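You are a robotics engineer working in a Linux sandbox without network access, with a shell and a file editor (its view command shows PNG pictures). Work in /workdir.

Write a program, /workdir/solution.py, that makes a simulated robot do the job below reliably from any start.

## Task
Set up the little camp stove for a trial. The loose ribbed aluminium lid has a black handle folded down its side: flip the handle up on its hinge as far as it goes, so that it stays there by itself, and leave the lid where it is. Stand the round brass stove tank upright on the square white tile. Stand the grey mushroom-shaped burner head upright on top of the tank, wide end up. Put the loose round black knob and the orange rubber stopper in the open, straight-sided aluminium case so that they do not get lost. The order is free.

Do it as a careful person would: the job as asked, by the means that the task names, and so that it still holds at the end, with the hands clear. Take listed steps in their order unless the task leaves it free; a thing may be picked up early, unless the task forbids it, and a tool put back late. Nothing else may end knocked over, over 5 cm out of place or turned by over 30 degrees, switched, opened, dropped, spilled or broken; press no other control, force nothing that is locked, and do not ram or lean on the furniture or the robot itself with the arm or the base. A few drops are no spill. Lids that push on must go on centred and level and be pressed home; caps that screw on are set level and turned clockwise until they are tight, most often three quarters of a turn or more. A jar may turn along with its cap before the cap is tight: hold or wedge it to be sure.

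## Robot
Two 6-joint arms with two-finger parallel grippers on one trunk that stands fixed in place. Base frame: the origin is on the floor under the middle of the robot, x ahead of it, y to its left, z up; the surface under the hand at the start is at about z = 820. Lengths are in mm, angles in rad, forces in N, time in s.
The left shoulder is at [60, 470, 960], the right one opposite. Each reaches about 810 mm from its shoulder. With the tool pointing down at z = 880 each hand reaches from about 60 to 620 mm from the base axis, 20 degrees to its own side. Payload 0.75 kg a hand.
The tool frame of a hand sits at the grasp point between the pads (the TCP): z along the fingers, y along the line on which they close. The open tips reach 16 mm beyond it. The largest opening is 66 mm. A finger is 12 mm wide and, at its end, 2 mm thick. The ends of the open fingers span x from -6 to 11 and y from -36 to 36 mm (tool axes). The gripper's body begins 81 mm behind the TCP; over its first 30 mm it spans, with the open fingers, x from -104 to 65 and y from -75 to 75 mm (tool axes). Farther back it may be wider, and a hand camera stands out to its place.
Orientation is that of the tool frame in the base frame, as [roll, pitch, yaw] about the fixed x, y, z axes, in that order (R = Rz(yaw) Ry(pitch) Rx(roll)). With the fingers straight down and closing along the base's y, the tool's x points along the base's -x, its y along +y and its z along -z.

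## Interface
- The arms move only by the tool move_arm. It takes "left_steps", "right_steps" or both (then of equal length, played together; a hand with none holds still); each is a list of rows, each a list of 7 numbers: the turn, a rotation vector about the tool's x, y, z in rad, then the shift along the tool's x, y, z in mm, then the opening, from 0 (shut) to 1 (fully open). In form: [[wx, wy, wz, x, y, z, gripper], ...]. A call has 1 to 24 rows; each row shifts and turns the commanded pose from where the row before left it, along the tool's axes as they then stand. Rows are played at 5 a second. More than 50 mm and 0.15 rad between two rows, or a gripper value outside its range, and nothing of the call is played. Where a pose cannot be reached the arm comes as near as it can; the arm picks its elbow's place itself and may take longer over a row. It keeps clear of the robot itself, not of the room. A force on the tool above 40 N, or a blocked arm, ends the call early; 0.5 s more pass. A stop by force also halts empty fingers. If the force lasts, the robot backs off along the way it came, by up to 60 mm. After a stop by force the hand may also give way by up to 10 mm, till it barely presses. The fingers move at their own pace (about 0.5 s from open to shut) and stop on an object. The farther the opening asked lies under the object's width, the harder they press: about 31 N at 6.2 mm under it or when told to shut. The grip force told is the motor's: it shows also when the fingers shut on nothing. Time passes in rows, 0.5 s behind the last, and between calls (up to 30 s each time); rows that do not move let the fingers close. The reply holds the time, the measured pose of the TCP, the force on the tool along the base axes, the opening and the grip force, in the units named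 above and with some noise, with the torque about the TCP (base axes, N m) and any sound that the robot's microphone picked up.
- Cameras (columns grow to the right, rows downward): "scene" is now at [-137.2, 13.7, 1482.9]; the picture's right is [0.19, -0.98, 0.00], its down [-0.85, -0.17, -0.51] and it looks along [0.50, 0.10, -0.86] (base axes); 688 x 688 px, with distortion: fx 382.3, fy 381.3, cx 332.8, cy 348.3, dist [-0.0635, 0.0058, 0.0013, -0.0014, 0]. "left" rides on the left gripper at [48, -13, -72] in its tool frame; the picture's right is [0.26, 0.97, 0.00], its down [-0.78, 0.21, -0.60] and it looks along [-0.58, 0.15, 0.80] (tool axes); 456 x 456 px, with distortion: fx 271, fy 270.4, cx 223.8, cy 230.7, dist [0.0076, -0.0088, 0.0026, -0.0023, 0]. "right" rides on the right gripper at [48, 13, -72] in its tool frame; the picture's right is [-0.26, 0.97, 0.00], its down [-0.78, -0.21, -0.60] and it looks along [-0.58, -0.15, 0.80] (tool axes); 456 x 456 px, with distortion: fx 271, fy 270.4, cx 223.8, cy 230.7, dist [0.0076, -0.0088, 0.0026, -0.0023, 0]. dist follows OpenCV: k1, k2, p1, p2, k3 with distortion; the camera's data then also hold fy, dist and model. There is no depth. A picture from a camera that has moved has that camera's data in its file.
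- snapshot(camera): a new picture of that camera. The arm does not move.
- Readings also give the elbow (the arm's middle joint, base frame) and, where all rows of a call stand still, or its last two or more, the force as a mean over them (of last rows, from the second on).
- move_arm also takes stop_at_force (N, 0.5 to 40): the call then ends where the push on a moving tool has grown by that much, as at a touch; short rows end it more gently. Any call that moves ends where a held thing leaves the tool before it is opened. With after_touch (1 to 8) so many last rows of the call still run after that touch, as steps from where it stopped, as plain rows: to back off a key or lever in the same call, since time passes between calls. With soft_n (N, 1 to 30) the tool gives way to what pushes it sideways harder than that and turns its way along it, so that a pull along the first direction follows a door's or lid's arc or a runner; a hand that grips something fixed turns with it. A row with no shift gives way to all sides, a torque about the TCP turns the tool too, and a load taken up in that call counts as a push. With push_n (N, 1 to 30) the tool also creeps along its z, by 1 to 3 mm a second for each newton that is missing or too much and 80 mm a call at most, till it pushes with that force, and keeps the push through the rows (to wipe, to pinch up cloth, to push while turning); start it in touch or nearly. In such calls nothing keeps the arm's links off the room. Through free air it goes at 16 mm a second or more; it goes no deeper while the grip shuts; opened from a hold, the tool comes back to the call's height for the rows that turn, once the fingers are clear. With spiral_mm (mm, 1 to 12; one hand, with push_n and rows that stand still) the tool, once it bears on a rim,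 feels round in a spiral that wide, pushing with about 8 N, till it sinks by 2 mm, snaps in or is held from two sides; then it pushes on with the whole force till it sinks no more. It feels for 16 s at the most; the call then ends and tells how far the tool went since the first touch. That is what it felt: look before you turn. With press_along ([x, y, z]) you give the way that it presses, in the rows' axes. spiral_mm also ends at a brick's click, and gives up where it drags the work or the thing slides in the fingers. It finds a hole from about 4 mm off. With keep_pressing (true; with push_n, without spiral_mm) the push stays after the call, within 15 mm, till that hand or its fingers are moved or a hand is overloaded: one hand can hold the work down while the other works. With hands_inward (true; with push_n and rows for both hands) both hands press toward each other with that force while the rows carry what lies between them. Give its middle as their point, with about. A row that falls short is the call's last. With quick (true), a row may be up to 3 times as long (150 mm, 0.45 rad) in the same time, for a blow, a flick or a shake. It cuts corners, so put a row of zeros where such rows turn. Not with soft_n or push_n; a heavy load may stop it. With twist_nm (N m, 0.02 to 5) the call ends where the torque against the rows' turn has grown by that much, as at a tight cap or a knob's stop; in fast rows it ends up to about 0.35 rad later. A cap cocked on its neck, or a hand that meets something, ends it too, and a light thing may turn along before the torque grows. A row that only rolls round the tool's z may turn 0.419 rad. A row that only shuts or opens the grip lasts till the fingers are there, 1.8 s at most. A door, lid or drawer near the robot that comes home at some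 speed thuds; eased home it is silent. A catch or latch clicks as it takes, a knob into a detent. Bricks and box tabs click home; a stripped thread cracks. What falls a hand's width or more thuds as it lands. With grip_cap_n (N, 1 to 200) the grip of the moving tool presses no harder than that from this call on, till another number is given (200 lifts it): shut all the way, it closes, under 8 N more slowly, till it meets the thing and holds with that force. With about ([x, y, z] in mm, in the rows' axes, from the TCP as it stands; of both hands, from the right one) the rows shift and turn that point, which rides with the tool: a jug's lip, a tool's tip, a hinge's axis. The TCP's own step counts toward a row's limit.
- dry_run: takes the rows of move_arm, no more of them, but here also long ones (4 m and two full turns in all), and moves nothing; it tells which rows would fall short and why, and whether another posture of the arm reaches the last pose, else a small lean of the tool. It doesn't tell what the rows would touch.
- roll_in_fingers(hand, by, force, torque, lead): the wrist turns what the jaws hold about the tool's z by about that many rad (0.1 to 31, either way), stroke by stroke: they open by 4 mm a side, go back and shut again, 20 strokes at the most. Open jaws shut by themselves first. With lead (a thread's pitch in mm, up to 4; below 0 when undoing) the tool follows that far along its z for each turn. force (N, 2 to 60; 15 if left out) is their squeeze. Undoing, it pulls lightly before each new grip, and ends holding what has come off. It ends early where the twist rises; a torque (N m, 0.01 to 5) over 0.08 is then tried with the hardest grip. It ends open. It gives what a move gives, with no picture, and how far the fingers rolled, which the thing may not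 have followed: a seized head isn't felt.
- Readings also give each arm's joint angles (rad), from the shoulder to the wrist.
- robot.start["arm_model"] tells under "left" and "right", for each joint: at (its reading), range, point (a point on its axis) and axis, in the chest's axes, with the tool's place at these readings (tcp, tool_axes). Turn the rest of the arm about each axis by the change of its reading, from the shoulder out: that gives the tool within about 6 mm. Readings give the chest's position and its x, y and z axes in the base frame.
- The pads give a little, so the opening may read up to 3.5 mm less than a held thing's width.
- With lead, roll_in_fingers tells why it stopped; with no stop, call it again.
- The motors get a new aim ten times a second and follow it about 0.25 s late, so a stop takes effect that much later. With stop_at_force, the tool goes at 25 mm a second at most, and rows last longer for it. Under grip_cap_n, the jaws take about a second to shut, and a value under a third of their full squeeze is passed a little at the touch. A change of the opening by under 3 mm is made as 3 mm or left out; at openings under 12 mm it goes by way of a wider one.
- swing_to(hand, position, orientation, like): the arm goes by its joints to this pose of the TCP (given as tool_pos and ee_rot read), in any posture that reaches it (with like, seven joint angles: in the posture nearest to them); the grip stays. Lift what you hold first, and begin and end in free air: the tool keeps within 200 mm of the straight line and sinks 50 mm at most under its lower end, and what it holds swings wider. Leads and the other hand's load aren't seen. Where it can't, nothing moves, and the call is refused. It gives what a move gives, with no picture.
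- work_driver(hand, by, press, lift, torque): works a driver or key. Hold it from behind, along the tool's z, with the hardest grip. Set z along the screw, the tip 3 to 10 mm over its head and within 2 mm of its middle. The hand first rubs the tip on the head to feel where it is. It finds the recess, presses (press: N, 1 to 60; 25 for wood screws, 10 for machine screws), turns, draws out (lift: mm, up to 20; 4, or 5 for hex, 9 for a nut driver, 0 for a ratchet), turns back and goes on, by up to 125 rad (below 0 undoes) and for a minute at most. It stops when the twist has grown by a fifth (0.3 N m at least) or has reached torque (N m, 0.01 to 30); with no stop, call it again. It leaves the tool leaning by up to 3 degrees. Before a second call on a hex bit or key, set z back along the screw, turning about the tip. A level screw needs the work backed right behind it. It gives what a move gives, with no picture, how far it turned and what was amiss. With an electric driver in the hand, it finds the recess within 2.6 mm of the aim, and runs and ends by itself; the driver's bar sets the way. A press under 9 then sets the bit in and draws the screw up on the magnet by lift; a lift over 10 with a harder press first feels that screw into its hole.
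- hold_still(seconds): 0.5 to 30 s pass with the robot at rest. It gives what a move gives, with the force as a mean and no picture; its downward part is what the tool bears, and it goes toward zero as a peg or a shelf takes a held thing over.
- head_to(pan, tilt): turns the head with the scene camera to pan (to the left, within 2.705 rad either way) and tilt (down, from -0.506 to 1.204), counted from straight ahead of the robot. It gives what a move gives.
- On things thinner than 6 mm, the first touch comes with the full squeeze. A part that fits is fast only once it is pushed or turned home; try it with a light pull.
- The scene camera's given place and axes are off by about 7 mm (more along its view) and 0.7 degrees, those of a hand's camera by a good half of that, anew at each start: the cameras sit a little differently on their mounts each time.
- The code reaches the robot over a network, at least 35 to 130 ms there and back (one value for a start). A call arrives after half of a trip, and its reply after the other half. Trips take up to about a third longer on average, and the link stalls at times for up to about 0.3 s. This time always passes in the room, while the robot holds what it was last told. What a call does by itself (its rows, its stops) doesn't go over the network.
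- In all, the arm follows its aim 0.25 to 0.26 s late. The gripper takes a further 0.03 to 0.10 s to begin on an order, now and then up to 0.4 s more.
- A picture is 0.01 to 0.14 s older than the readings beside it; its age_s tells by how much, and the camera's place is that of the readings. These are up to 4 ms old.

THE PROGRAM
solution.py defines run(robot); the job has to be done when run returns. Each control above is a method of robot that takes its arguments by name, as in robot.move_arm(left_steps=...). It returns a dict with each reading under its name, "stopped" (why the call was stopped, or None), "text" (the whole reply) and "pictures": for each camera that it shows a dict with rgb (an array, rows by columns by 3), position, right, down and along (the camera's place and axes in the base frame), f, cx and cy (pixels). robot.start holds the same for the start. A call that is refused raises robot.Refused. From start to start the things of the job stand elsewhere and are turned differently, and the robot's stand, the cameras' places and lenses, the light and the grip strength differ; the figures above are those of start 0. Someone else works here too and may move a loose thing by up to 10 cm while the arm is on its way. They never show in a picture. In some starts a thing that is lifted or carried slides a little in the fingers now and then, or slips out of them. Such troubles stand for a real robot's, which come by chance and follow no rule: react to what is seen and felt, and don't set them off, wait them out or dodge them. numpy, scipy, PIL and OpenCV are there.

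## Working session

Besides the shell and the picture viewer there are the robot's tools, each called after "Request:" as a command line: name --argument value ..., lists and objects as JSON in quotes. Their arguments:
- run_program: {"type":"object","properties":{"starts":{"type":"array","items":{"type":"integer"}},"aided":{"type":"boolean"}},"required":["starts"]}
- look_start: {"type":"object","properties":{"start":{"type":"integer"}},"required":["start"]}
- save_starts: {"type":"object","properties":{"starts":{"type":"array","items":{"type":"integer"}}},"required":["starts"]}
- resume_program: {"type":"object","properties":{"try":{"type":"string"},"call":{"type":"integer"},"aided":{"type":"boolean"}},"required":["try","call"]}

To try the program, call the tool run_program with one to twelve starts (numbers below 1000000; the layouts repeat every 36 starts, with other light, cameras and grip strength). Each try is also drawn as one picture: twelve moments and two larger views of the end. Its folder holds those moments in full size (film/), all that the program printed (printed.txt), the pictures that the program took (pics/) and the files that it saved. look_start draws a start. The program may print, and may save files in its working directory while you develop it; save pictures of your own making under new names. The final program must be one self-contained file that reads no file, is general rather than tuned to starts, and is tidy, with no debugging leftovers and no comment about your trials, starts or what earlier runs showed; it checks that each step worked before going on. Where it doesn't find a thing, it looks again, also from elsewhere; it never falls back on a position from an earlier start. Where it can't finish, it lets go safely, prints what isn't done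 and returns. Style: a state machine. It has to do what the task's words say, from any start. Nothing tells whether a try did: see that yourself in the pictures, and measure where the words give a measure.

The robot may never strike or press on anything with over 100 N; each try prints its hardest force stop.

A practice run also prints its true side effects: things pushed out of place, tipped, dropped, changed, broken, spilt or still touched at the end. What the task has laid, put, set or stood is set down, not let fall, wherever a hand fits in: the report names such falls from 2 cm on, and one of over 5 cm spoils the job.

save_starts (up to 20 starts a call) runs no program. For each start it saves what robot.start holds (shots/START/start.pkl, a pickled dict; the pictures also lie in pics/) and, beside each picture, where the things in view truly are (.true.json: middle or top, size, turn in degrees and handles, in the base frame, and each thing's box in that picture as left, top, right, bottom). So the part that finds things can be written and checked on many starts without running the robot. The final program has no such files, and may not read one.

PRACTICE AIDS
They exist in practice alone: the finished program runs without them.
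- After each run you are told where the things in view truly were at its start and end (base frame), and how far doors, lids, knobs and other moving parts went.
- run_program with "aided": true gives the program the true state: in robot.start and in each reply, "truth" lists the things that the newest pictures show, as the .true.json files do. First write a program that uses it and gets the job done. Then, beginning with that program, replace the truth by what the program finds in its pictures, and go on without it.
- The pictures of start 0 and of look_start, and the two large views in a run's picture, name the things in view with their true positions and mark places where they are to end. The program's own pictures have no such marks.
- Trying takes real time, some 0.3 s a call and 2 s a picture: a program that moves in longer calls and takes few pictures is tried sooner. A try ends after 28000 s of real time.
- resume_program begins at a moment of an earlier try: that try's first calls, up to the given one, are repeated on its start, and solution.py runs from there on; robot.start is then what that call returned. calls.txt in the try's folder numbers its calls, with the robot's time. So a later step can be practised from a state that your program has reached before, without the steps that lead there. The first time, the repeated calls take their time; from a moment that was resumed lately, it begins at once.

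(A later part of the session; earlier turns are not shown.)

```bash
cd /workdir && cat src/b_picture.py src/c_arm.py
```

```text
# ---------------------------------------------------------------- pictures

Edges = namedtuple("Edges", "points gains offsets weights matched")


class Picture:
    """An undistorted picture with its camera's pose; masked pixels show the robot itself."""

    def __init__(self, data):
        self.focal = np.array([data["f"], data.get("fy", data["f"])], float)
        self.centre = np.array([data["cx"], data["cy"]], float)
        lens = np.r_[np.c_[np.diag(self.focal), self.centre], [UP]]
        self.rgb = cv2.undistort(data["rgb"], lens, np.array(data.get("dist", [0.0] * 5), float))
        axes = np.stack([data["right"], data["down"], data["along"]], 1)
        self.told = self.pose = Pose(data["position"], squared_up(axes))
        self.tones = cv2.GaussianBlur(16 * np.sqrt(self.rgb.astype(np.float32) + 4), (0, 0), 0.7)
        self.size = np.array(self.rgb.shape[1::-1])
        self.mask = np.ones(self.rgb.shape[:2], np.uint8)
        self.mask[5:-5, 5:-5] = 0

    def pixels(self, local):
        """Pixels of points in the camera's frame; those behind it land outside the picture."""
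        depth = local[..., 2:]
        return np.where(depth > 5, local[..., :2] / np.maximum(depth, 5) * self.focal + self.centre, -9)

    def project(self, points):
        return self.pixels(self.pose.into(points))

    def index(self, pixels):
        cell = np.clip(pixels + 0.5, 0, self.size - 1).astype(int)
        return cell[..., 1], cell[..., 0]

    def shows(self, points):
        return self.mask[self.index(self.project(points))] == 0

    def mask_hull(self, local):
        corners = np.round(self.pixels(local[local[:, 2] > 5])).astype(np.int32)
        hull = cv2.convexHull(corners)
        cv2.fillConvexPoly(self.mask, hull, 1)
        cv2.polylines(self.mask, [hull], True, 1, 7)

    def mask_balls(self, points, radii):
        local = self.pose.into(points)
        for pixel, depth, radius in zip(self.pixels(local), local[:, 2], radii):
            if depth > 2 * radius:
                centre = tuple(int(v) for v in pixel)
                cv2.circle(self.mask, centre, int(radius * self.focal[0] / depth) + 2, 1, -1)

    def directions(self, normals):
        return unit((normals @ self.pose.R)[..., :2])

    def edges(self, points, normals, spread):
        """Finds the picture's edge nearest to each contour point, along its normal. The gains
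        tell how many pixels the point moves along that normal for a shift in space."""
        pixels, across = self.project(points), self.directions(normals)
        along = across[:, ::-1] * [-1, 1]
        reach = max(3.0, 2.5 * spread) + 0.5
        steps = np.arange(-reach, reach + 0.01, 0.5)
        profile = 0
        for side in (-1.5, 0, 1.5):
            at = (pixels + side * along)[:, None] + steps[:, None] * across[:, None]
            profile = profile + cv2.remap(self.tones, at.astype(np.float32), None, cv2.INTER_LINEAR,
                                          borderMode=cv2.BORDER_REPLICATE) / 3
        slope = norm(profile[:, 2:] - profile[:, :-2])
        before, here, after = slope[:, :-2], slope[:, 1:-1], slope[:, 2:]
        peak = (here >= before) & (here > after)
        offset = steps[2:-2] + peak * 0.25 * (before - after) / np.minimum(before - 2 * here + after, -1e-6)
        strength = peak * here ** 2 / (here ** 2 + 36)
        likely = strength ** 1.5 * np.exp(-0.5 * (offset / spread) ** 2)
        best = np.arange(len(points)), likely.argmax(1)
        weights = likely[best] ** 2 / (likely.sum(1) + 0.05) / (likely[best] + 0.1)
        local = self.pose.into(points)
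        gains = np.c_[across, -(across * local[:, :2]).sum(1) / local[:, 2]] * self.focal[0] / local[:, 2:]
        matched = (abs(offset[best]) < 1.3) & (strength[best] > 0.3)
        return Edges(points, gains @ self.pose.R.T, offset[best], 0.3 * weights / spread ** 2, matched)

    def darker_inside(self, points, normals, apart):
        """From -1 to 1, how clearly the picture is darker inside a contour than outside it."""
        pixels, across = self.project(points), apart * self.directions(normals)
        outside, inside = (cv2.remap(self.tones, (pixels + side).astype(np.float32), None, cv2.INTER_LINEAR,
                                     borderMode=cv2.BORDER_REPLICATE).mean(-1) for side in (across, -across))
        return (outside - inside) / (abs(outside - inside) + 12)

    @cached_property
    def edge_maps(self):
        """For eight directions, how clearly an edge runs across that direction at each pixel."""
        gx, gy = (cv2.Sobel(self.tones, cv2.CV_32F, *order) / 8 for order in ((1, 0), (0, 1)))
        xx, yy, xy = (gx * gx).sum(2), (gy * gy).sum(2), (gx * gy).sum(2)
        maps = [((xx - yy) * np.cos(twice) + 2 * xy * np.sin(twice)) / (xx + yy + 25)
                for twice in np.arange(8) * np.pi / 4]
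        return np.array([cv2.GaussianBlur(m, (0, 0), 1.3) * (self.mask == 0) for m in maps])

    def edge_score(self, pixels, normals):
        across = self.directions(normals)
        bins = np.round(np.arctan2(across[:, 1], across[:, 0]) * 8 / np.pi).astype(int) % 8
        return self.edge_maps[(bins, *self.index(pixels))].mean(-1)

    @cached_property
    def colours(self):
        """Brightness, redness and yellowness of each pixel, relative to the bench."""
        logs = np.log(cv2.GaussianBlur(self.rgb.astype(np.float32), (0, 0), 1.0) + 6)
        red, green, blue = np.moveaxis(logs, 2, 0)
        colours = np.dstack([green, red - green, green - blue])
        bench = grid(np.arange(240, 560, 5), np.arange(-400, 450, 5), [TABLE])
        seen = colours[self.index(self.project(bench[self.shows(bench)]))]
        return colours - np.median(seen if len(seen) > 50 else colours[self.mask == 0], 0)

    def likeness(self, thing):
        """How well each pixel has the thing's colour, from 0 to 1."""
        low, high = thing.colour.T.astype(np.float32)
        outside = np.maximum(np.maximum(low - self.colours, self.colours - high), 0)
        return np.exp(-((outside / np.float32([0.15, 0.025, 0.025])) ** 2).sum(2)) * (self.mask == 0)

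    def outline(self, thing, pose, others=(), spacing=2.5):
        """The visible contour of a thing at a pose: points, normals, and the share that shows."""
        eye = pose.into(self.pose.p)
        local, normals = thing.shape.contour(eye)
        keep = ~thing.shape.hides(local + 0.2 * normals, eye)
        points, normals = pose.out(local[keep]), normals[keep] @ pose.R.T
        shown = self.shows(points)
        for other in others:
            if other is not thing and shown.any():
                seen_from = other.pose.into(self.pose.p)
                shown[shown] = ~other.shape.hides(other.pose.into(points[shown]), seen_from)
        points, normals = points[shown], normals[shown]
        _, first = np.unique(np.floor(self.project(points) / spacing) @ [1, 4096], return_index=True)
        return points[first], normals[first], shown.mean() if len(shown) else 0.0

    def fit(self, thing, pose, spread):
        """Fits one thing's pose by its outline. Returns it, and the share that lies on edges."""
        support = [0.0]

        def measure(change, reach):
            points, normals, _ = self.outline(thing, pose.nudged(change))
            if len(points) > 8:
                edges = self.edges(points, normals, reach)
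                support.append(edges.matched.mean())
                yield nudge_rows(points, edges.gains, pose.p), edges

        change, _ = refine(np.diag(spread) ** 2, measure, (5, 3, 2, 1.3, 1, 1))
        return pose.nudged(change), support[-1]

    def search(self, thing, places, floor, stances):
        """Good matches of a thing among places (x, y) and stances (yaw, tilt): (score, pose) each."""
        middles = np.c_[places, np.full(len(places), floor + thing.shape.height / 2)]
        shown = self.shows(middles)
        if not shown.any():
            return
        likeness, distance = self.likeness(thing), np.median(norm(middles[shown] - self.pose.p))
        nearby = cv2.blur(likeness, (max(3, int(thing.shape.radius * self.focal[0] / distance)),) * 2)
        places = places[shown & (nearby[self.index(self.project(middles))] > 0.2)]
        cells = np.floor(places / (0.2 * distance)) @ [1, 4096]
        for cell in np.unique(cells):
            group = places[cells == cell]
            shifts = np.c_[group - group.mean(0), np.zeros(len(group))][:, None]
            for yaw, tilt in stances:
                pose = thing.resting(group.mean(0), floor, yaw, tilt)
                eye = pose.into(self.pose.p)
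                points, normals = thing.shape.contour(eye)
                keep = np.flatnonzero(~thing.shape.hides(points + 0.2 * normals, eye))
                keep = keep[np.linspace(0, len(keep) - 1, 70).astype(int)]
                pixels = self.project(pose.out(points[keep]) + shifts)
                colour = likeness[self.index(self.project(pose.out(thing.shape.core) + shifts))].mean(1)
                scores = self.edge_score(pixels, normals[keep] @ pose.R.T) * (0.3 + 0.7 * colour)
                yield scores.max(), pose.shifted(shifts[scores.argmax(), 0])


def refine(cov, measure, spreads, start=None):
    """An iterated Kalman update from edges that are sought ever nearer to the outline.
    measure(change, spread) gives pairs of Jacobian rows and Edges. Returns change and cov."""
    prior = np.linalg.inv(cov)
    change = np.zeros(len(cov)) if start is None else start
    for spread in spreads:
        information, pull = prior.copy(), -prior @ change
        for rows, edges in measure(change, spread):
            information += rows.T @ (rows * edges.weights[:, None])
            pull += rows.T @ (edges.weights * edges.offsets)
        change = change + np.linalg.solve(information, pull)
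    return change, np.linalg.inv(information)


# ---------------------------------------------------------------- arms

class Trouble(Exception):
    """A step did not work; the job goes on from a fresh look."""


def lofted(step, across, *sections):
    """Points over the sides of a solid, from its sections (z, x0, x1, y0, y1) in falling z."""
    sections = np.array(sections, float)
    z = np.linspace(sections[0, 0], sections[-1, 0], 2 + int(np.ptp(sections[:, 0]) / step))
    x0, x1, y0, y1 = (np.interp(-z, -sections[:, 0], column) for column in sections.T[1:])
    square = grid(*[np.linspace(0, 1, across)] * 2)
    u, v = square[(abs(square - 0.5) > 0.49).any(1)].T[:, :, None]
    return np.stack([x0 + u * (x1 - x0), y0 + v * (y1 - y0), z + 0 * u], -1).reshape(-1, 3)


def paired(points, gap):
    """The points of one finger, measured from its pad, for both fingers."""
    one = points + [0, gap / 2, 0]
    return [one, one * [1, -1, 1]]


TIP = np.array([3.0, 0.0, 16.4])
WIDEST = 66.0
WEDGE = (16.4, -1.8, 7.9, 0, 2.3), (-35, -20.5, 18.3, 5, 24), (-57, -28.5, 18, 7, 25)
KNUCKLE = (-35, 0, 18.3, 5, 24), (-42, 0, 24, 6, 25), (-54, 0, 25, 7, 25), (-66, -20, 20, 7, 25)
FINGER = [np.r_[lofted(3.5, 2, *WEDGE), lofted(12, 3, *WEDGE)], lofted(4, 2, *KNUCKLE)]
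FINGER_EDGES = [np.linspace((8.4, 3.37, 13.84), (15.57, 18.48, -21.41), 24),
                np.linspace((-2.76, 0.18, 13.79), (-21.07, 5.25, -36.71), 24),
                np.linspace((5.95, -0.09, 16.38), (0.14, -0.09, 16.43), 6)]
PALM = np.r_[lofted(30, 9, (-81, -25, 25, -75, 75), (-111, -25, 25, -75, 75)),
             lofted(35, 4, (-100, -104, -58, -24, 24), (-135, -104, -58, -24, 24)),
             lofted(40, 3, (-115, -40, 40, -40, 40), (-235, -35, 35, -35, 35))]
CAMERA_BOX = lofted(25, 5, (-68, 43, 67, -12, 12), (-92, 43, 67, -12, 12))


class Arm:
    """An arm with its hand and camera. Its error is what the readings miss: six joint offsets, a
    shift of the base, and a last nudge of the hand that changes with posture and load."""
    REACH = 584.0  # from the shoulder to the wrist
    WRIST = 200.0  # from the wrist to the grasp point
    ROLL = 2.6

    def __init__(self, robot, side):
        self.robot, self.side = robot, side
        model, chest = robot.start["arm_model"][side], np.array(robot.start["chest position"])
        self.joints = [i for i, axis in enumerate(model["axis"]) if any(axis)]
        self.zero = np.array(model["at"])[self.joints]
        self.axes = unit(np.array(model["axis"])[self.joints])
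        self.points = np.array(model["point"])[self.joints] + chest
        self.tool = Pose(model["tcp"] + chest, squared_up(np.array(model["tool_axes"]).T))
        self.shoulder = self.points[1]
        self.error, self.trail = np.zeros(15), np.zeros(6)
        self.opening, self.held = WIDEST, None
        self.read(robot.start)
        self.q_seen = self.q
        told = Picture(robot.start["pictures"][side]).told
        self.mount = self.told_mount = self.chain(self.q)[0].inverse() @ told
        self.mount_cov = None

    def read(self, reply):
        axes = Rotation.from_euler("xyz", reply[f"{self.side}_ee_rot"]).as_matrix()
        angles = np.array(reply[f"{self.side}_joint angles"])[self.joints]
        self.q = self.solve(Pose(reply[f"{self.side}_tool_pos"], axes), angles, np.zeros(15))
        self.gap = reply[f"{self.side}_finger_gap"]

    def chain(self, q):
        """The tool's pose at joint angles q, how each joint nudges it, and the joints' places."""
        link, axes, points = Pose(np.zeros(3)), [], []
        for axis, point, R in zip(self.axes, self.points, turn(self.axes * (q - self.zero)[:, None])):
            axes.append(link.R @ axis)
            points.append(link.out(point))
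            link = link @ Pose(point - R @ point, R)
        tool = link @ self.tool
        return tool, np.c_[np.cross(axes, tool.p - points), axes].T, np.array(points)

    def hand_at(self, q, error):
        """The hand's true pose, and how each part of the error nudges it."""
        tool, jacobian, _ = self.chain(q + error[:6])
        return tool.shifted(error[6:9]).nudged(error[9:]), np.c_[jacobian, np.eye(6, 3), np.eye(6)]

    @property
    def hand(self):
        return self.hand_at(self.q, self.error)[0]

    def solve(self, goal, q, error):
        scale = np.repeat([1.0, self.WRIST], 3)
        for _ in range(30):
            hand, jacobian = self.hand_at(q, error)
            miss = scale * np.r_[goal.p - hand.p, turn_of(goal.R @ hand.R.T)]
            if norm(miss) < 0.02:
                break
            rows = scale[:, None] * jacobian[:, :6]
            step = np.linalg.solve(rows.T @ rows + 10 * np.eye(6), rows.T @ miss)
            q = q + step * min(1, 0.4 / abs(step).max())
        return q

    def stretch(self, places, axes):
        return norm(places - self.WRIST * axes[..., 2] - self.shoulder)

    def radial(self, places):
        return bearing(places - self.shoulder)

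    def reachable(self, pose):
        """The pose, drawn level towards the shoulder as far as the reach demands."""
        wrist = pose.p - self.WRIST * pose.R[:, 2] - self.shoulder
        level = np.sqrt(max(self.REACH ** 2 - wrist[2] ** 2, 0))
        return pose.shifted(-unit(wrist * [1, 1, 0]) * over(norm(wrist[:2]), level))

    def cloud(self, gap):
        """Points over the hand, in its own frame."""
        camera = CAMERA_BOX + [0, self.told_mount.p[1], 0]
        return np.concatenate([*paired(np.concatenate(FINGER), gap), PALM, camera])

    def balls(self):
        """Balls that cover the arm and the hand: middles and radii."""
        shoulder, elbow, wrist = self.chain(self.q + self.error[:6])[2][[1, 2, 4]]
        links = np.r_[np.linspace(shoulder, elbow, 12), np.linspace(elbow, wrist, 12)]
        hand = self.hand.out(self.cloud(self.gap)[::3])
        sizes = np.where(self.hand.into(hand)[:, 2] < -60, 20, 6)
        return np.r_[links, hand], np.r_[np.full(len(links), 45), sizes]

    # ---- motion

    def line(self, start, goal, pace):
        """Poses along a straight way, eased at both ends, at most pace mm apart."""
        ends = np.array([np.r_[pose.p, hand_angles(pose.R)] for pose in (start, goal)])
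        ends[:, 3] = wrapped(ends[:, 3] - self.radial(ends[:, :3]))
        span = ends[1] - ends[0]
        turning = norm(span[3:]) + abs(np.diff(self.radial(ends[:, :3]))[0])
        count = int(1.5 * max(norm(span[:3]) / pace, turning / 0.11)) + 1
        t = np.linspace(0, 1, count + 1)[1:, None]
        way = ends[0] + t * t * (3 - 2 * t) * span
        axes = hand_axes(way[:, 3] + self.radial(way[:, :3]), way[:, 4], way[:, 5])
        return [self.reachable(Pose(place, R)) for place, R in zip(way[:, :3], axes)]

    def play(self, steps, **options):
        rows = [[float(v) for v in (*turn_of(step.R), *step.p, self.opening / WIDEST)] for step in steps]
        for first in range(0, len(rows), 24):
            reply = self.robot.move_arm(**{f"{self.side}_steps": rows[first:first + 24]}, **options)
            self.read(reply)
            if reply["stopped"]:
                self.trail = np.zeros(6)
                raise Trouble(f"the {self.side} arm stopped: {reply['stopped']}")

    def friction(self, pose):
        """How far each joint trails its command; the shoulder does so more the farther it reaches."""
        out = norm((pose.p - self.WRIST * pose.R[:, 2] - self.shoulder)[:2])
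        return np.array([1.5, 3 + out / 30, 5, 1.8, 2.5, 1.3]) / 1000

    def follow(self, path):
        """Takes the true hand along a path; each joint's command leads by what it trails."""
        before, q, trail = self.q, self.q, self.trail
        commands = [self.chain(q + trail)[0]]
        for pose in path:
            step, most = self.solve(pose, q, self.error) - q, self.friction(pose)
            q, trail = q + step, np.clip(trail + step * most / 0.0012, -most, most)
            commands.append(self.chain(q + trail)[0])
        self.play([a.inverse() @ b for a, b in zip(commands, commands[1:] + commands[-1:])])
        trail = np.clip(q + trail - self.q, -most, most)
        moving = (self.q - before) * np.sign(trail) > 0.001
        self.trail = np.where(moving, np.sign(trail) * most, trail)

    def go(self, goal, pace=30, within=4.0, tries=3):
        """Goes straight to a pose and corrects what friction leaves. Returns the last miss."""
        goal = self.reachable(goal)
        for _ in range(tries):
            self.follow(self.line(self.hand, goal, pace))
            miss = norm(goal.p - self.hand.p)
            if miss < within:
                break
        return miss

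    def open_to(self, opening, **options):
        self.opening = min(opening, WIDEST)
        self.play([Pose(np.zeros(3))] * 3, **options)

    # ---- what the hand's camera shows of the hand itself

    def finger_edges(self, eye):
        points, normals = [], []
        for line in FINGER_EDGES:
            for edge, inside in zip(paired(line, self.gap), paired(np.array([-5, 8, -30]), self.gap)):
                normal = unit(np.cross(edge[-1] - edge[0], eye - edge))
                points.append(edge)
                normals.append(normal * np.sign(((edge - inside) * normal).sum(1))[:, None])
        return np.concatenate(points), np.concatenate(normals)

    def find_mount(self, picture):
        """Fits the camera's place on the hand to the edges of the empty fingers."""
        picture.pose = self.mount
        points, normals = self.finger_edges(self.mount.p)
        if self.mount_cov is None:
            shifts = grid(*[np.linspace(-15, 15, 27)] * 3)
            scores = sum(picture.darker_inside(points - shifts[:, None], normals, apart) for apart in (1.5, 3))
            self.mount = self.mount.shifted(shifts[(scores.mean(1) - 0.0002 * norm(shifts) ** 2).argmax()])
            self.mount_cov = np.diag([2.5] * 3 + [0.004] * 3) ** 2

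        def measure(change, spread):
            picture.pose = self.mount.nudged(change)
            edges = picture.edges(points, normals, spread)
            return [(-nudge_rows(points, edges.gains, picture.pose.p), edges)]

        change, self.mount_cov = refine(self.mount_cov, measure, (2.5, 1.5, 1, 1))
        self.mount = self.mount.nudged(change)

    def mask_fingers(self, picture):
        for part in FINGER:
            for finger in paired(part, self.gap):
                picture.mask_hull(self.mount.into(finger))

    def find_grip(self, picture):
        """Fits the held thing's pose in the hand; seeks it wider if it has slid. Tells success."""
        thing, picture.pose = self.held, self.mount
        grip, support = picture.fit(thing, thing.grip, [2, 1, 2, 0.02, 0.06, 0.02])
        if support < 0.6:
            points, normals, _ = picture.outline(thing, thing.grip)

            def cost(slides):
                axes = turn(slides[:, 3:] * [0, 1, 0])
                moved = carried(points - thing.grip.p, thing.grip.p + slides[:, :3], axes)
                return -picture.edge_score(picture.project(moved), normals)

            slide = minimise(cost, [-15, -1, -6, -0.5], [15, 1, 22, 0.5])[1]
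            slid = thing.grip.nudged(np.r_[slide[:3], 0, slide[3], 0])
            grip, support = max((grip, support), picture.fit(thing, slid, [4, 1, 4, 0.03, 0.15, 0.03]),
                                key=lambda fit: fit[1])
        if support > 0.45:
            thing.grip = grip
        return support > 0.45
```

```bash
cd /workdir && cat src/d_world.py src/e_plans.py src/f_job.py
```

```text
# ---------------------------------------------------------------- the world

Fit = namedtuple("Fit", "change cov support")


class World:
    """What is known of the things, the arms and the scene camera, as one Kalman filter."""
    SCENE_SPREAD = np.r_[7, 7, 7, np.radians([0.8] * 3)]
    ARM_SPREAD = np.r_[np.radians([1.0, 1.3, 0.8, 2.5, 2.5, 2.8]), 3, 3, 3]
    NUDGE_SPREAD = np.r_[1.2, 1.2, 1.2, np.radians([0.3] * 3)]
    BENCH = np.array([[170, -420], [620, 520]])
    SUPPORT = 0.42  # the share of an outline that must lie on edges for a thing to count as seen

    def __init__(self, robot):
        self.robot, self.things = robot, make_things()
        self.arms = {side: Arm(robot, side) for side in ("left", "right")}
        self.scene_error = np.zeros(6)
        arm = np.r_[self.ARM_SPREAD, self.NUDGE_SPREAD]
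        spreads = {"scene": self.SCENE_SPREAD, "left": arm, "right": arm,
                   **{name: np.ones(6) for name in self.things}}
        ends = np.cumsum([len(spread) for spread in spreads.values()])
        self.slots = {name: slice(end - len(spreads[name]), end) for name, end in zip(spreads, ends)}
        self.cov = np.diag(np.concatenate(list(spreads.values())) ** 2)
        self.seen = []

    @property
    def resting(self):
        return [thing for thing in self.things.values() if thing.pose and not thing.holder]

    def put(self, thing, pose, spread):
        """Starts anew on a thing that rests at about this pose."""
        slot = self.slots[thing.name]
        self.cov[slot] = self.cov[:, slot] = 0
        self.cov[slot, slot] = np.diag([spread, spread, 0.1, 0.002, 0.002, 0.15]) ** 2
        thing.pose = pose

    def loosen(self, thing, by):
        """Allows for a thing's having been nudged."""
        slot = self.slots[thing.name]
        self.cov[slot, slot] += np.diag([by, by, 0, 0, 0, by / 50]) ** 2

    def drift(self, arm):
        """The hand's last nudge fades as the posture changes."""
        keep = 0.95 * np.exp(-norm(arm.q - arm.q_seen) / 0.5)
        slot = slice(self.slots[arm.side].stop - 6, self.slots[arm.side].stop)
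        self.cov[slot] *= keep
        self.cov[:, slot] *= keep
        self.cov[slot, slot] += (1 - keep ** 2) * np.diag(self.NUDGE_SPREAD ** 2)
        arm.error[9:] *= keep
        arm.q_seen = arm.q

    def aim(self, camera, picture, change):
        """Sets the picture's pose for a change of the state. Returns the point about which the
        camera is nudged, and how the state nudges it."""
        slot, jacobian = self.slots[camera], np.zeros((6, len(self.cov)))
        if camera == "scene":
            picture.pose, jacobian[:, slot] = picture.told.nudged(self.scene_error + change[slot]), np.eye(6)
            return picture.pose.p, jacobian
        arm = self.arms[camera]
        hand, jacobian[:, slot] = arm.hand_at(arm.q, arm.error + change[slot])
        picture.pose = hand @ arm.mount
        return hand.p, jacobian

    def rough_change(self, camera, picture, things):
        """While a hand's error is little known: the change that lays all things on their images."""
        change = np.zeros(len(self.cov))
        pivot, jacobian = self.aim(camera, picture, change)
        cov = jacobian @ self.cov @ jacobian.T
        if camera == "scene" or not things or np.trace(cov[3:, 3:]) < 0.018 ** 2:
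            return change
        root = np.linalg.cholesky(cov + np.diag([25, 25, 0, 0, 0, 0]))
        models = []
        for thing in things:
            points, normals, _ = picture.outline(thing, thing.pose, spacing=9)
            likeness = cv2.GaussianBlur(picture.likeness(thing), (0, 0), 4)
            models.append((thing.pose.out(thing.shape.core[::2]), likeness, points, normals))

        def cost(samples):
            nudges = samples @ root.T
            back, total = turn(-nudges[:, 3:]), 0.01 * (samples ** 2).sum(1)
            places = pivot - (back @ (pivot + nudges[:, :3])[..., None])[..., 0]
            for core, likeness, points, normals in models:
                total -= 0.5 * likeness[picture.index(picture.project(carried(core, places, back)))].mean(1)
                if len(points):
                    total -= picture.edge_score(picture.project(carried(points, places, back)), normals)
            return total

        sample = minimise(cost, [-3] * 6, [3] * 6, count=800, rounds=14)[1]
        return self.cov @ jacobian.T @ np.linalg.solve(cov, root @ sample)

    def fit(self, camera, picture, things, start=None):
        solids, support = [thing for thing in self.things.values() if thing.pose], {}

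        def measure(change, spread):
            pivot, jacobian = self.aim(camera, picture, change)
            for thing in things:
                slot = self.slots[thing.name]
                pose = thing.pose.nudged(change[slot])
                points, normals, _ = picture.outline(thing, pose, solids)
                support[thing] = 0.0
                if len(points) > 8:
                    edges = picture.edges(points, normals, spread)
                    rows = -nudge_rows(points, edges.gains, pivot) @ jacobian
                    rows[:, slot] = nudge_rows(points, edges.gains, pose.p)
                    support[thing] = edges.matched.mean()
                    yield rows, edges

        spreads = (2, 1.3, 1, 1) if camera == "scene" else (4, 3, 2, 1.3, 1, 1)
        return Fit(*refine(self.cov, measure, spreads, start), support)

    def accept(self, camera, picture, fit):
        self.cov = (fit.cov + fit.cov.T) / 2
        self.scene_error += fit.change[self.slots["scene"]]
        for side, arm in self.arms.items():
            arm.error += fit.change[self.slots[side]]
        for thing in self.resting:
            thing.pose = thing.pose.nudged(fit.change[self.slots[thing.name]])
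        for thing in fit.support:
            thing.missing = thing.dropped = False
            self.seen.append(thing)
        self.prepare(camera, picture)

    def prepare(self, camera, picture):
        self.aim(camera, picture, np.zeros(len(self.cov)))
        for arm in self.arms.values():
            if arm.held:
                arm.held.pose = arm.hand @ arm.held.grip

    def floors(self, thing, places):
        """Sorts places by what the thing could rest on there: pairs of height and places."""
        free = np.ones(len(places), bool)
        for other in self.resting:
            if other is thing or other.missing or thing.pose and other.rests_on(thing):
                continue
            apart = norm(places - other.pose.p[:2])
            if other.seat and other.upright and thing.hold:
                yield other.floor, places[apart < other.seat.radius]
            free &= apart > 0.7 * (other.shape.radius + (thing.shape.radius if other.shape.height > 10 else 0))
        yield TABLE, places[free]

    def seek(self, camera, picture, thing):
        """Looks for a thing that is not where it was thought to be."""
        step = 3.0 if camera == "scene" else 1.5
        places = grid(*(np.arange(low, high, step) for low, high in self.BENCH.T))
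        if thing.pose and not thing.dropped:
            places = places[norm(places - thing.pose.p[:2]) < 130]
        stances = [(yaw, 0.0) for yaw in thing.yaws]
        for tilt in thing.toppled if thing.pose else ():
            stances += [(yaw, tilt) for yaw in np.arange(1 if tilt == np.pi else 24) * np.pi / 12]
        found = sorted((match for floor, some in self.floors(thing, places)
                        for match in picture.search(thing, some, floor, stances)), key=lambda match: -match[0])
        before, cov, trials = thing.pose, self.cov.copy(), []
        riders = [other for other in self.resting if before and other.rests_on(thing)]
        for score, pose in found[:5]:
            if score > max(0.2, 0.6 * found[0][0]):
                self.put(thing, Pose(pose.p, before.R) if before and thing.name == "lid" else pose, 20)
                fit = self.fit(camera, picture, [thing])
                trials.append((fit.support[thing] + 0.3 * score, thing.pose, fit))
        merit, pose, fit = max(trials, key=lambda trial: trial[0], default=(0, None, None))
        self.trials=[round(float(t[0]),2) for t in trials]
        if merit < 0.7:
            thing.pose, self.cov = before, cov
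            return self.prepare(camera, picture)
        thing.pose = pose
        self.accept(camera, picture, fit)
        for rider in riders:
            self.put(rider, rider.pose.shifted(thing.pose.p - before.p), 3)

    def look(self, camera, data=None):
        """Takes in a picture. Afterwards, seen lists the things that it showed."""
        picture = Picture(data or self.robot.snapshot(camera=camera)["pictures"][camera])
        self.seen, arm = [], self.arms.get(camera)
        if arm:
            arm.q = arm.solve(picture.told @ arm.told_mount.inverse(), arm.q, np.zeros(15))
            self.drift(arm)
            if arm.gap > 30 and arm.gap > arm.opening - 1:
                arm.find_mount(picture)
            arm.mask_fingers(picture)
            if arm.held and arm.find_grip(picture):
                self.seen.append(arm.held)
        self.prepare(camera, picture)
        for other in self.arms.values():
            if other is not arm:
                picture.mask_balls(*other.balls())
        for thing in self.resting:
            self.loosen(thing, 0.2)
        solids = [thing for thing in self.things.values() if thing.pose]
        shares = {thing: picture.outline(thing, thing.pose, solids)[2] for thing in self.resting}
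        things = [thing for thing, share in shares.items() if share > 0.2 and not thing.dropped]
        start = self.rough_change(camera, picture, things)
        fit = self.fit(camera, picture, things, start)
        while things and min(fit.support.values()) < self.SUPPORT:
            things.remove(min(things, key=fit.support.get))
            fit = self.fit(camera, picture, things, start if things else None)
        self.accept(camera, picture, fit)
        for thing, share in shares.items():
            thing.missing |= share > 0.45 and thing not in things
        for thing in self.things.values():
            if thing.missing and not thing.holder:
                self.seek(camera, picture, thing)
        return picture

    def find_strap(self, picture, yaw_range, opened_range):
        """Fits the lid's turn and the strap's angle. Tells whether the strap showed clearly."""
        lid = self.things["lid"]
        shape, eye = lid.shape, picture.pose.p

        def cost(samples):
            yaws = turn(samples[:, :1] * UP) @ lid.pose.R
            axes = yaws @ turn(samples[:, 1:] * [0, 1, 0])
            points = carried(shape.strap, lid.pose.p + yaws @ shape.hinge(0).p, axes)
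            normals = np.cross(shape.tangents @ axes.swapaxes(1, 2), eye - points)
            normals *= np.sign((normals * (shape.outwards @ axes.swapaxes(1, 2))).sum(2))[..., None]
            hidden = shape.hides(lid.pose.into(points.reshape(-1, 3)), lid.pose.into(eye))
            shown = picture.shows(points) & ~hidden.reshape(len(samples), -1)
            return -(picture.darker_inside(points, normals, 1.5) * shown).sum(1) / (shown.sum(1) + 15)

        least, (yaw, opened) = minimise(cost, [-yaw_range, opened_range[0]], [yaw_range, opened_range[1]],
                                        count=150, rounds=6)
        self.strap_score = -least
        if least < -0.3:
            lid.pose, shape.opened = lid.pose.nudged([0, 0, 0, 0, 0, yaw]), opened
        return least < -0.3


# ---------------------------------------------------------------- plans

Plan = namedtuple("Plan", "cost arm goal angles")


def grasp_poses(thing, yaw, lean):
    """The hand's places and axes for taking a thing with these angles."""
    axes = hand_axes(yaw, lean)
    pad = thing.pose.out(UP * (thing.hold.height - thing.shape.height / 2))
    return pad - axes @ (TIP - UP * thing.hold.depth), axes


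def place_poses(arm, thing, goal, grip, settings):
    """The hand's places and axes for setting a thing down on a goal, or on the bench for None.
    Settings are rows of x, y, drop, the hand's roll, and two angles by which the thing tilts."""
    x, y, drop, roll, lean, side = settings.T
    up = DOWN @ grip.R @ thing.up
    level = turn(unit(np.cross(up, UP)) * np.arccos(np.clip(up[2], -1, 1))) @ DOWN
    seat = np.r_[goal.pose.p[:2], goal.floor] if goal else UP * TABLE
    middles = seat + np.stack([x, y, drop], -1)
    axes = hand_axes(arm.radial(middles) + roll, lean, side) @ DOWN @ level
    middles[..., 2] += thing.shape.middle_height(np.arccos(np.clip((axes @ grip.R)[..., 2, 2], -1, 1)))
    return middles - axes @ grip.p, axes


def crowding(room, wanted=12.0):
    return 10 * (over(wanted, room) / wanted) ** 2 + 8 * over(2.5, room)


class Planner:
    """Chooses arms, angles and ways by the cost of reach and of crowding."""
    LEANS = (-0.3, -0.15, 0.0, 0.15, 0.3, 0.45, 0.6)
    RELAY = 9.0  # the cost of handing a thing over by way of the bench
    LIMIT = 70.0

    def __init__(self, world):
        self.world = world
        self.front = np.inf

    def room(self, points, ignore=()):
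        """For each set of points, how near it comes to the resting things."""
        room, low, high = np.full(len(points), 60.0), points.min(0), points.max(0)
        for thing in self.world.resting:
            near = thing.distance(np.clip(thing.pose.p, low, high)) < 60
            if thing not in ignore and near.any():
                room = np.minimum(room, thing.distance(points[:, near]).min(1))
        return room

    def strain(self, arm, places, axes, points):
        """The cost of reaching far, of grazing the bench, and of nearing what may lie behind the job."""
        stretch = arm.stretch(places, axes)
        behind = max(thing.pose.p[0] for thing in self.world.resting) + 60
        return (over(stretch, 545) ** 2 / 250 + 4 * over(stretch, arm.REACH - 5)
                + 8 * over(TABLE + 3, points[..., 2].min(1)) + over(points[..., 0].max(1), behind) / 10
                + 25 * (1 + axes[:, 2, 2]) + 200 * over(axes[:, 2, 2], -0.62))

    def grasps(self, arm, thing):
        """For each lean the best way to take the thing: (cost, yaw, lean)."""
        radial, cloud = arm.radial(thing.pose.p), arm.cloud(self.opening(thing))
        rolls = np.linspace(-arm.ROLL, arm.ROLL, 41)
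        found = []
        for lean in self.LEANS:
            places, axes = grasp_poses(thing, radial + rolls, lean)
            points = carried(cloud, places, axes)
            costs = (self.strain(arm, places, axes, points) + 0.3 * rolls ** 2
                     + crowding(self.room(points, [thing, self.world.things["tile"]])))
            found.append((costs.min(), radial + rolls[costs.argmin()], lean))
        return found

    @staticmethod
    def opening(thing):
        return min(thing.hold.width + 20, WIDEST)

    def place(self, arm, thing, goal, grip):
        """The best way to set a held thing down: (cost, settings for place_poses)."""
        things = self.world.things
        case, tile = things["case"], things["tile"]
        cloud = arm.cloud(thing.hold.width + (3.5 if goal is case else 12))
        other = next(a for a in self.world.arms.values() if a is not arm)
        mates = [things[name] for name in GOALS if GOALS[name] == "case" and name != thing.name]
        first = not any(mate.pose and mate.rests_on(case) for mate in mates)

        def cost(settings):
            places, axes = place_poses(arm, thing, goal, grip, settings)
            points = carried(cloud, places, axes)
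            skin = carried(grip.out(thing.shape.skin), places, axes)
            total = self.strain(arm, places, axes, points) + 0.3 * settings[:, 3] ** 2
            if goal is case:
                inner = np.concatenate([points[:, cloud[:, 2] > -67], skin], 1)
                wall, above = BORE - norm(inner[..., :2] - case.pose.p[:2]), inner[..., 2] - case.top
                room = np.where(above < 0, wall, np.hypot(over(wall, 0), above)).min(1)
                room = np.minimum(room, self.room(points[:, cloud[:, 2] <= -67], [thing]))
                fall = skin[..., 2].mean(1) - case.floor - thing.shape.skin[:, 2].mean() - thing.shape.height / 2
                return (total + crowding(room, 8) + crowding(self.room(inner, [thing, case]) + 2, 6) / 2
                        + fall / 3 + 4 * over(fall, 15) + 15 * norm(settings[:, 4:]) ** 2
                        + first * over(20, norm(settings[:, :2])) / 3)
            total += crowding(self.room(points, [thing, goal, tile]))
            if goal:
                return total + crowding(self.room(skin, [thing, goal, tile]), 6)
            taking = other.stretch(skin.mean(1), DOWN)
            return total + crowding(self.room(skin, [thing]), 50) + over(taking, 535) ** 2 / 400

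        if goal is case:
            high = np.array([35, 35, 14, arm.ROLL, 0.4, 0.4])
            return minimise(cost, -high * [1, 1, 0, 1, 1, 1], high, count=120, rounds=12)
        x, y = ((0, 0), (0, 0)) if goal else ((self.front, self.front + 140), (-140, 140))
        return minimise(cost, [x[0], y[0], 0, -arm.ROLL, 0, 0], [x[1], y[1], 0, arm.ROLL, 0, 0],
                        count=30 if goal else 100, rounds=4)

    def move(self, thing, goal):
        """The best arm and grasp for bringing a thing to its goal, or to the other arm."""
        plans = []
        for arm in self.world.arms.values():
            for cost, yaw, lean in sorted(self.grasps(arm, thing))[:2]:
                grip = Pose(*grasp_poses(thing, yaw, lean)).inverse() @ thing.pose
                for to in (goal, None) if goal else (None,):
                    least = cost + self.RELAY * (to is not goal)
                    if least < min([self.LIMIT, *(plan.cost for plan in plans)]):
                        total = least + self.place(arm, thing, to, grip)[0]
                        if to is not goal:
                            total += self.second_leg(arm, thing, goal)
                        plans.append(Plan(total, arm, to, (yaw, lean)))
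        return min(plans, key=lambda plan: plan.cost, default=None)

    def second_leg(self, arm, thing, goal):
        other = next(a for a in self.world.arms.values() if a is not arm)
        return self.place(other, thing, goal, Pose(*grasp_poses(thing, 0.0, 0.15)).inverse() @ thing.pose)[0]

    def way(self, arm, goal):
        """Corners of the lowest clear way from the hand to a pose: up, across and down."""
        cloud, margin = arm.cloud(WIDEST)[::2], 25
        if arm.held:
            cloud, margin = np.r_[cloud, arm.held.grip.out(arm.held.shape.skin)], 15
        start = arm.hand
        for height in np.arange(min(start.p[2], goal.p[2]), TABLE + 220, 10):
            ends = [arm.reachable(end.shifted(UP * over(height, end.p[2]))) for end in (start, goal)]
            poses = [ends[0], *arm.line(*ends, 20)]
            points = np.array([pose.out(cloud) for pose in poses])
            room = np.minimum(self.room(points), points[..., 2].min(1) - TABLE)
            if room.min() > margin:
                return [*ends, goal]
        return [*(arm.reachable(end.shifted(UP * over(TABLE + 220, end.p[2]))) for end in (start, goal)), goal]


# ---------------------------------------------------------------- the job

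class Job:
    """The state machine: each state does one step, checks it, and returns the next state."""
    MOST_TROUBLES = 14

    def __init__(self, robot):
        self.robot, self.world = robot, World(robot)
        self.things, self.planner = self.world.things, Planner(self.world)
        self.arm = self.thing = self.plan = None
        self.troubles = 0

    def run(self):
        state = self.begin
        while state:
            try:
                state = state()
            except (Trouble, self.robot.Refused) as trouble:
                print(f"{state.__name__}: {trouble}")
                self.troubles += 1
                state = self.recover

    # ---- helpers

    def look(self, *needed):
        """Looks with the working hand, which must see these things."""
        picture = self.world.look(self.arm.side)
        for thing in needed:
            if thing not in self.world.seen:
                raise Trouble(f"the {thing.name} is not seen")
        return picture

    def travel(self, arm, goal, within=4.0):
        pace = 18 if arm.held else 32
        *corners, goal = self.planner.way(arm, goal)
        for corner in corners:
            if norm(corner.p - arm.hand.p) > 5 and norm(corner.p - goal.p) > 5:
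                arm.go(corner, pace, within=8, tries=2)
        arm.go(goal, pace, within)

    def park(self, arm):
        place = np.array([240, np.sign(arm.shoulder[1]) * 430, TABLE + 240])
        if norm(arm.hand.p - place) > 60:
            self.travel(arm, Pose(place, hand_axes(arm.radial(place))), within=20)

    def home_in(self, target, back, within, *needed):
        """Brings the hand to target() shifted by back, looking anew till it is there."""
        for _ in range(4):
            before = target().shifted(back)
            if self.arm.go(before, 10, within) > 8:
                raise Trouble("the hand is held up")
            self.look(*needed)
            after = self.arm.reachable(target().shifted(back))
            if norm(after.p - before.p) > 15:
                raise Trouble("something has moved")
            miss = after.p - self.arm.hand.p
            if norm(np.cross(miss, unit(back))) < 1.5 * within and norm(miss) < 4:
                return

    def undone(self):
        """The names of the things that are not yet as they should be."""
        names = []
        for name, goal in GOALS.items():
            thing, goal = self.things[name], self.things[goal]
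            placed = thing.pose and goal.pose and not thing.missing and thing.rests_on(goal)
            if not (placed and (goal.name == "case" or thing.upright and thing.apart(goal) < 13)):
                names.append(name)
        return names

    # ---- states

    def begin(self):
        for camera in ("scene", "left", "right"):
            self.world.look(camera, self.robot.start["pictures"][camera])
        return self.survey

    def survey(self):
        for arm in self.world.arms.values():
            self.park(arm)
        self.world.look("scene")
        self.planner.front = min(self.planner.front, *(thing.pose.p[0] for thing in self.world.resting))
        return self.choose

    def choose(self):
        if self.troubles > self.MOST_TROUBLES:
            return self.finish
        for name in self.undone():
            self.thing = self.things[name]
            self.plan = self.planner.move(self.thing, self.things[GOALS[name]])
            if self.plan and self.plan.cost < Planner.LIMIT:
                self.arm = self.plan.arm
                return self.approach
        return self.finish

    def grasp_pose(self):
        return Pose(*grasp_poses(self.thing, *self.plan.angles))

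    def approach(self):
        arm, thing, planned = self.arm, self.thing, self.grasp_pose()
        arm.opening = Planner.opening(thing)
        back = -planned.R[:, 2]
        clear = (thing.top - planned.out(TIP)[2]) / back[2]
        self.travel(arm, planned.shifted(back * (clear + 75)))
        self.look(thing)
        if norm(self.grasp_pose().p - planned.p) > 15:
            return self.choose
        self.home_in(self.grasp_pose, back * (clear + 30), 2.0, thing)
        self.home_in(self.grasp_pose, back * min(clear + 6, 34), 0.6 if thing.name == "tank" else 1.0, thing)
        return self.grasp

    def grasp(self):
        arm, thing = self.arm, self.thing
        if arm.go(self.grasp_pose(), 8, within=1.2) > 4:
            raise Trouble(f"the fingers do not get round the {thing.name}")
        arm.open_to(0)
        if not thing.hold.width - 7 < arm.gap < thing.hold.width + 2:
            raise Trouble(f"the fingers have not closed on the {thing.name}")
        thing.grip = arm.hand.inverse() @ thing.pose
        thing.grip.p[1] = 0
        arm.held, thing.holder = thing, arm
        arm.go(arm.hand.shifted(UP * 15), 8)
        self.look(thing)
        return self.carry

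    def place_pose(self):
        return Pose(*place_poses(self.arm, self.thing, self.plan.goal, self.thing.grip, self.settings))

    def carry(self):
        arm, thing, goal = self.arm, self.thing, self.plan.goal
        cost, self.settings = self.planner.place(arm, thing, goal, thing.grip)
        planned = self.place_pose()
        self.back = -planned.R[:, 2] if goal and goal.name == "case" else UP
        self.travel(arm, planned.shifted(self.back * (100 if goal and goal.name == "case" else 30)))
        self.look(thing, *[goal] if goal else [])
        if norm(self.place_pose().p - planned.p) > 15:
            return self.carry
        return self.set_down

    def set_down(self):
        arm, thing, goal = self.arm, self.thing, self.plan.goal
        if goal and goal.name == "case":
            for height in (70, 35, 14):
                self.home_in(self.place_pose, self.back * height, 0.8, thing)
        else:
            self.home_in(self.place_pose, UP * 8, 0.7 if goal and goal.name == "tank" else 1.5, thing)
        arm.go(self.place_pose().shifted(-UP * 1.0), 5, within=1.2, tries=3)
        return self.release

    def release(self):
        arm, thing, goal = self.arm, self.thing, self.plan.goal
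        pose = arm.hand @ thing.grip
        arm.open_to(thing.hold.width + (3.5 if goal and goal.name == "case" else 12))
        arm.held = thing.holder = None
        self.world.put(thing, thing.resting(pose.p, goal.floor if goal else TABLE), 4)
        if goal:
            self.world.loosen(goal, 1.5)
        back = -arm.hand.R[:, 2]
        arm.go(arm.hand.shifted(back * 30), 8, tries=1)
        arm.go(arm.hand.shifted(back * 55), 20, tries=1)
        arm.open_to(WIDEST)
        self.look()
        return self.survey

    def recover(self):
        if self.troubles > 3:
            return self.finish
        arm = self.arm
        arm.held = self.thing.holder = None
        arm.open_to(WIDEST)
        arm.go(arm.hand.shifted(-arm.hand.R[:, 2] * 70), 10, tries=1)
        return self.survey

    def finish(self):
        for name in self.undone():
            print(f"not done: the {name}")


def run(robot):
    Job(robot).run()
```

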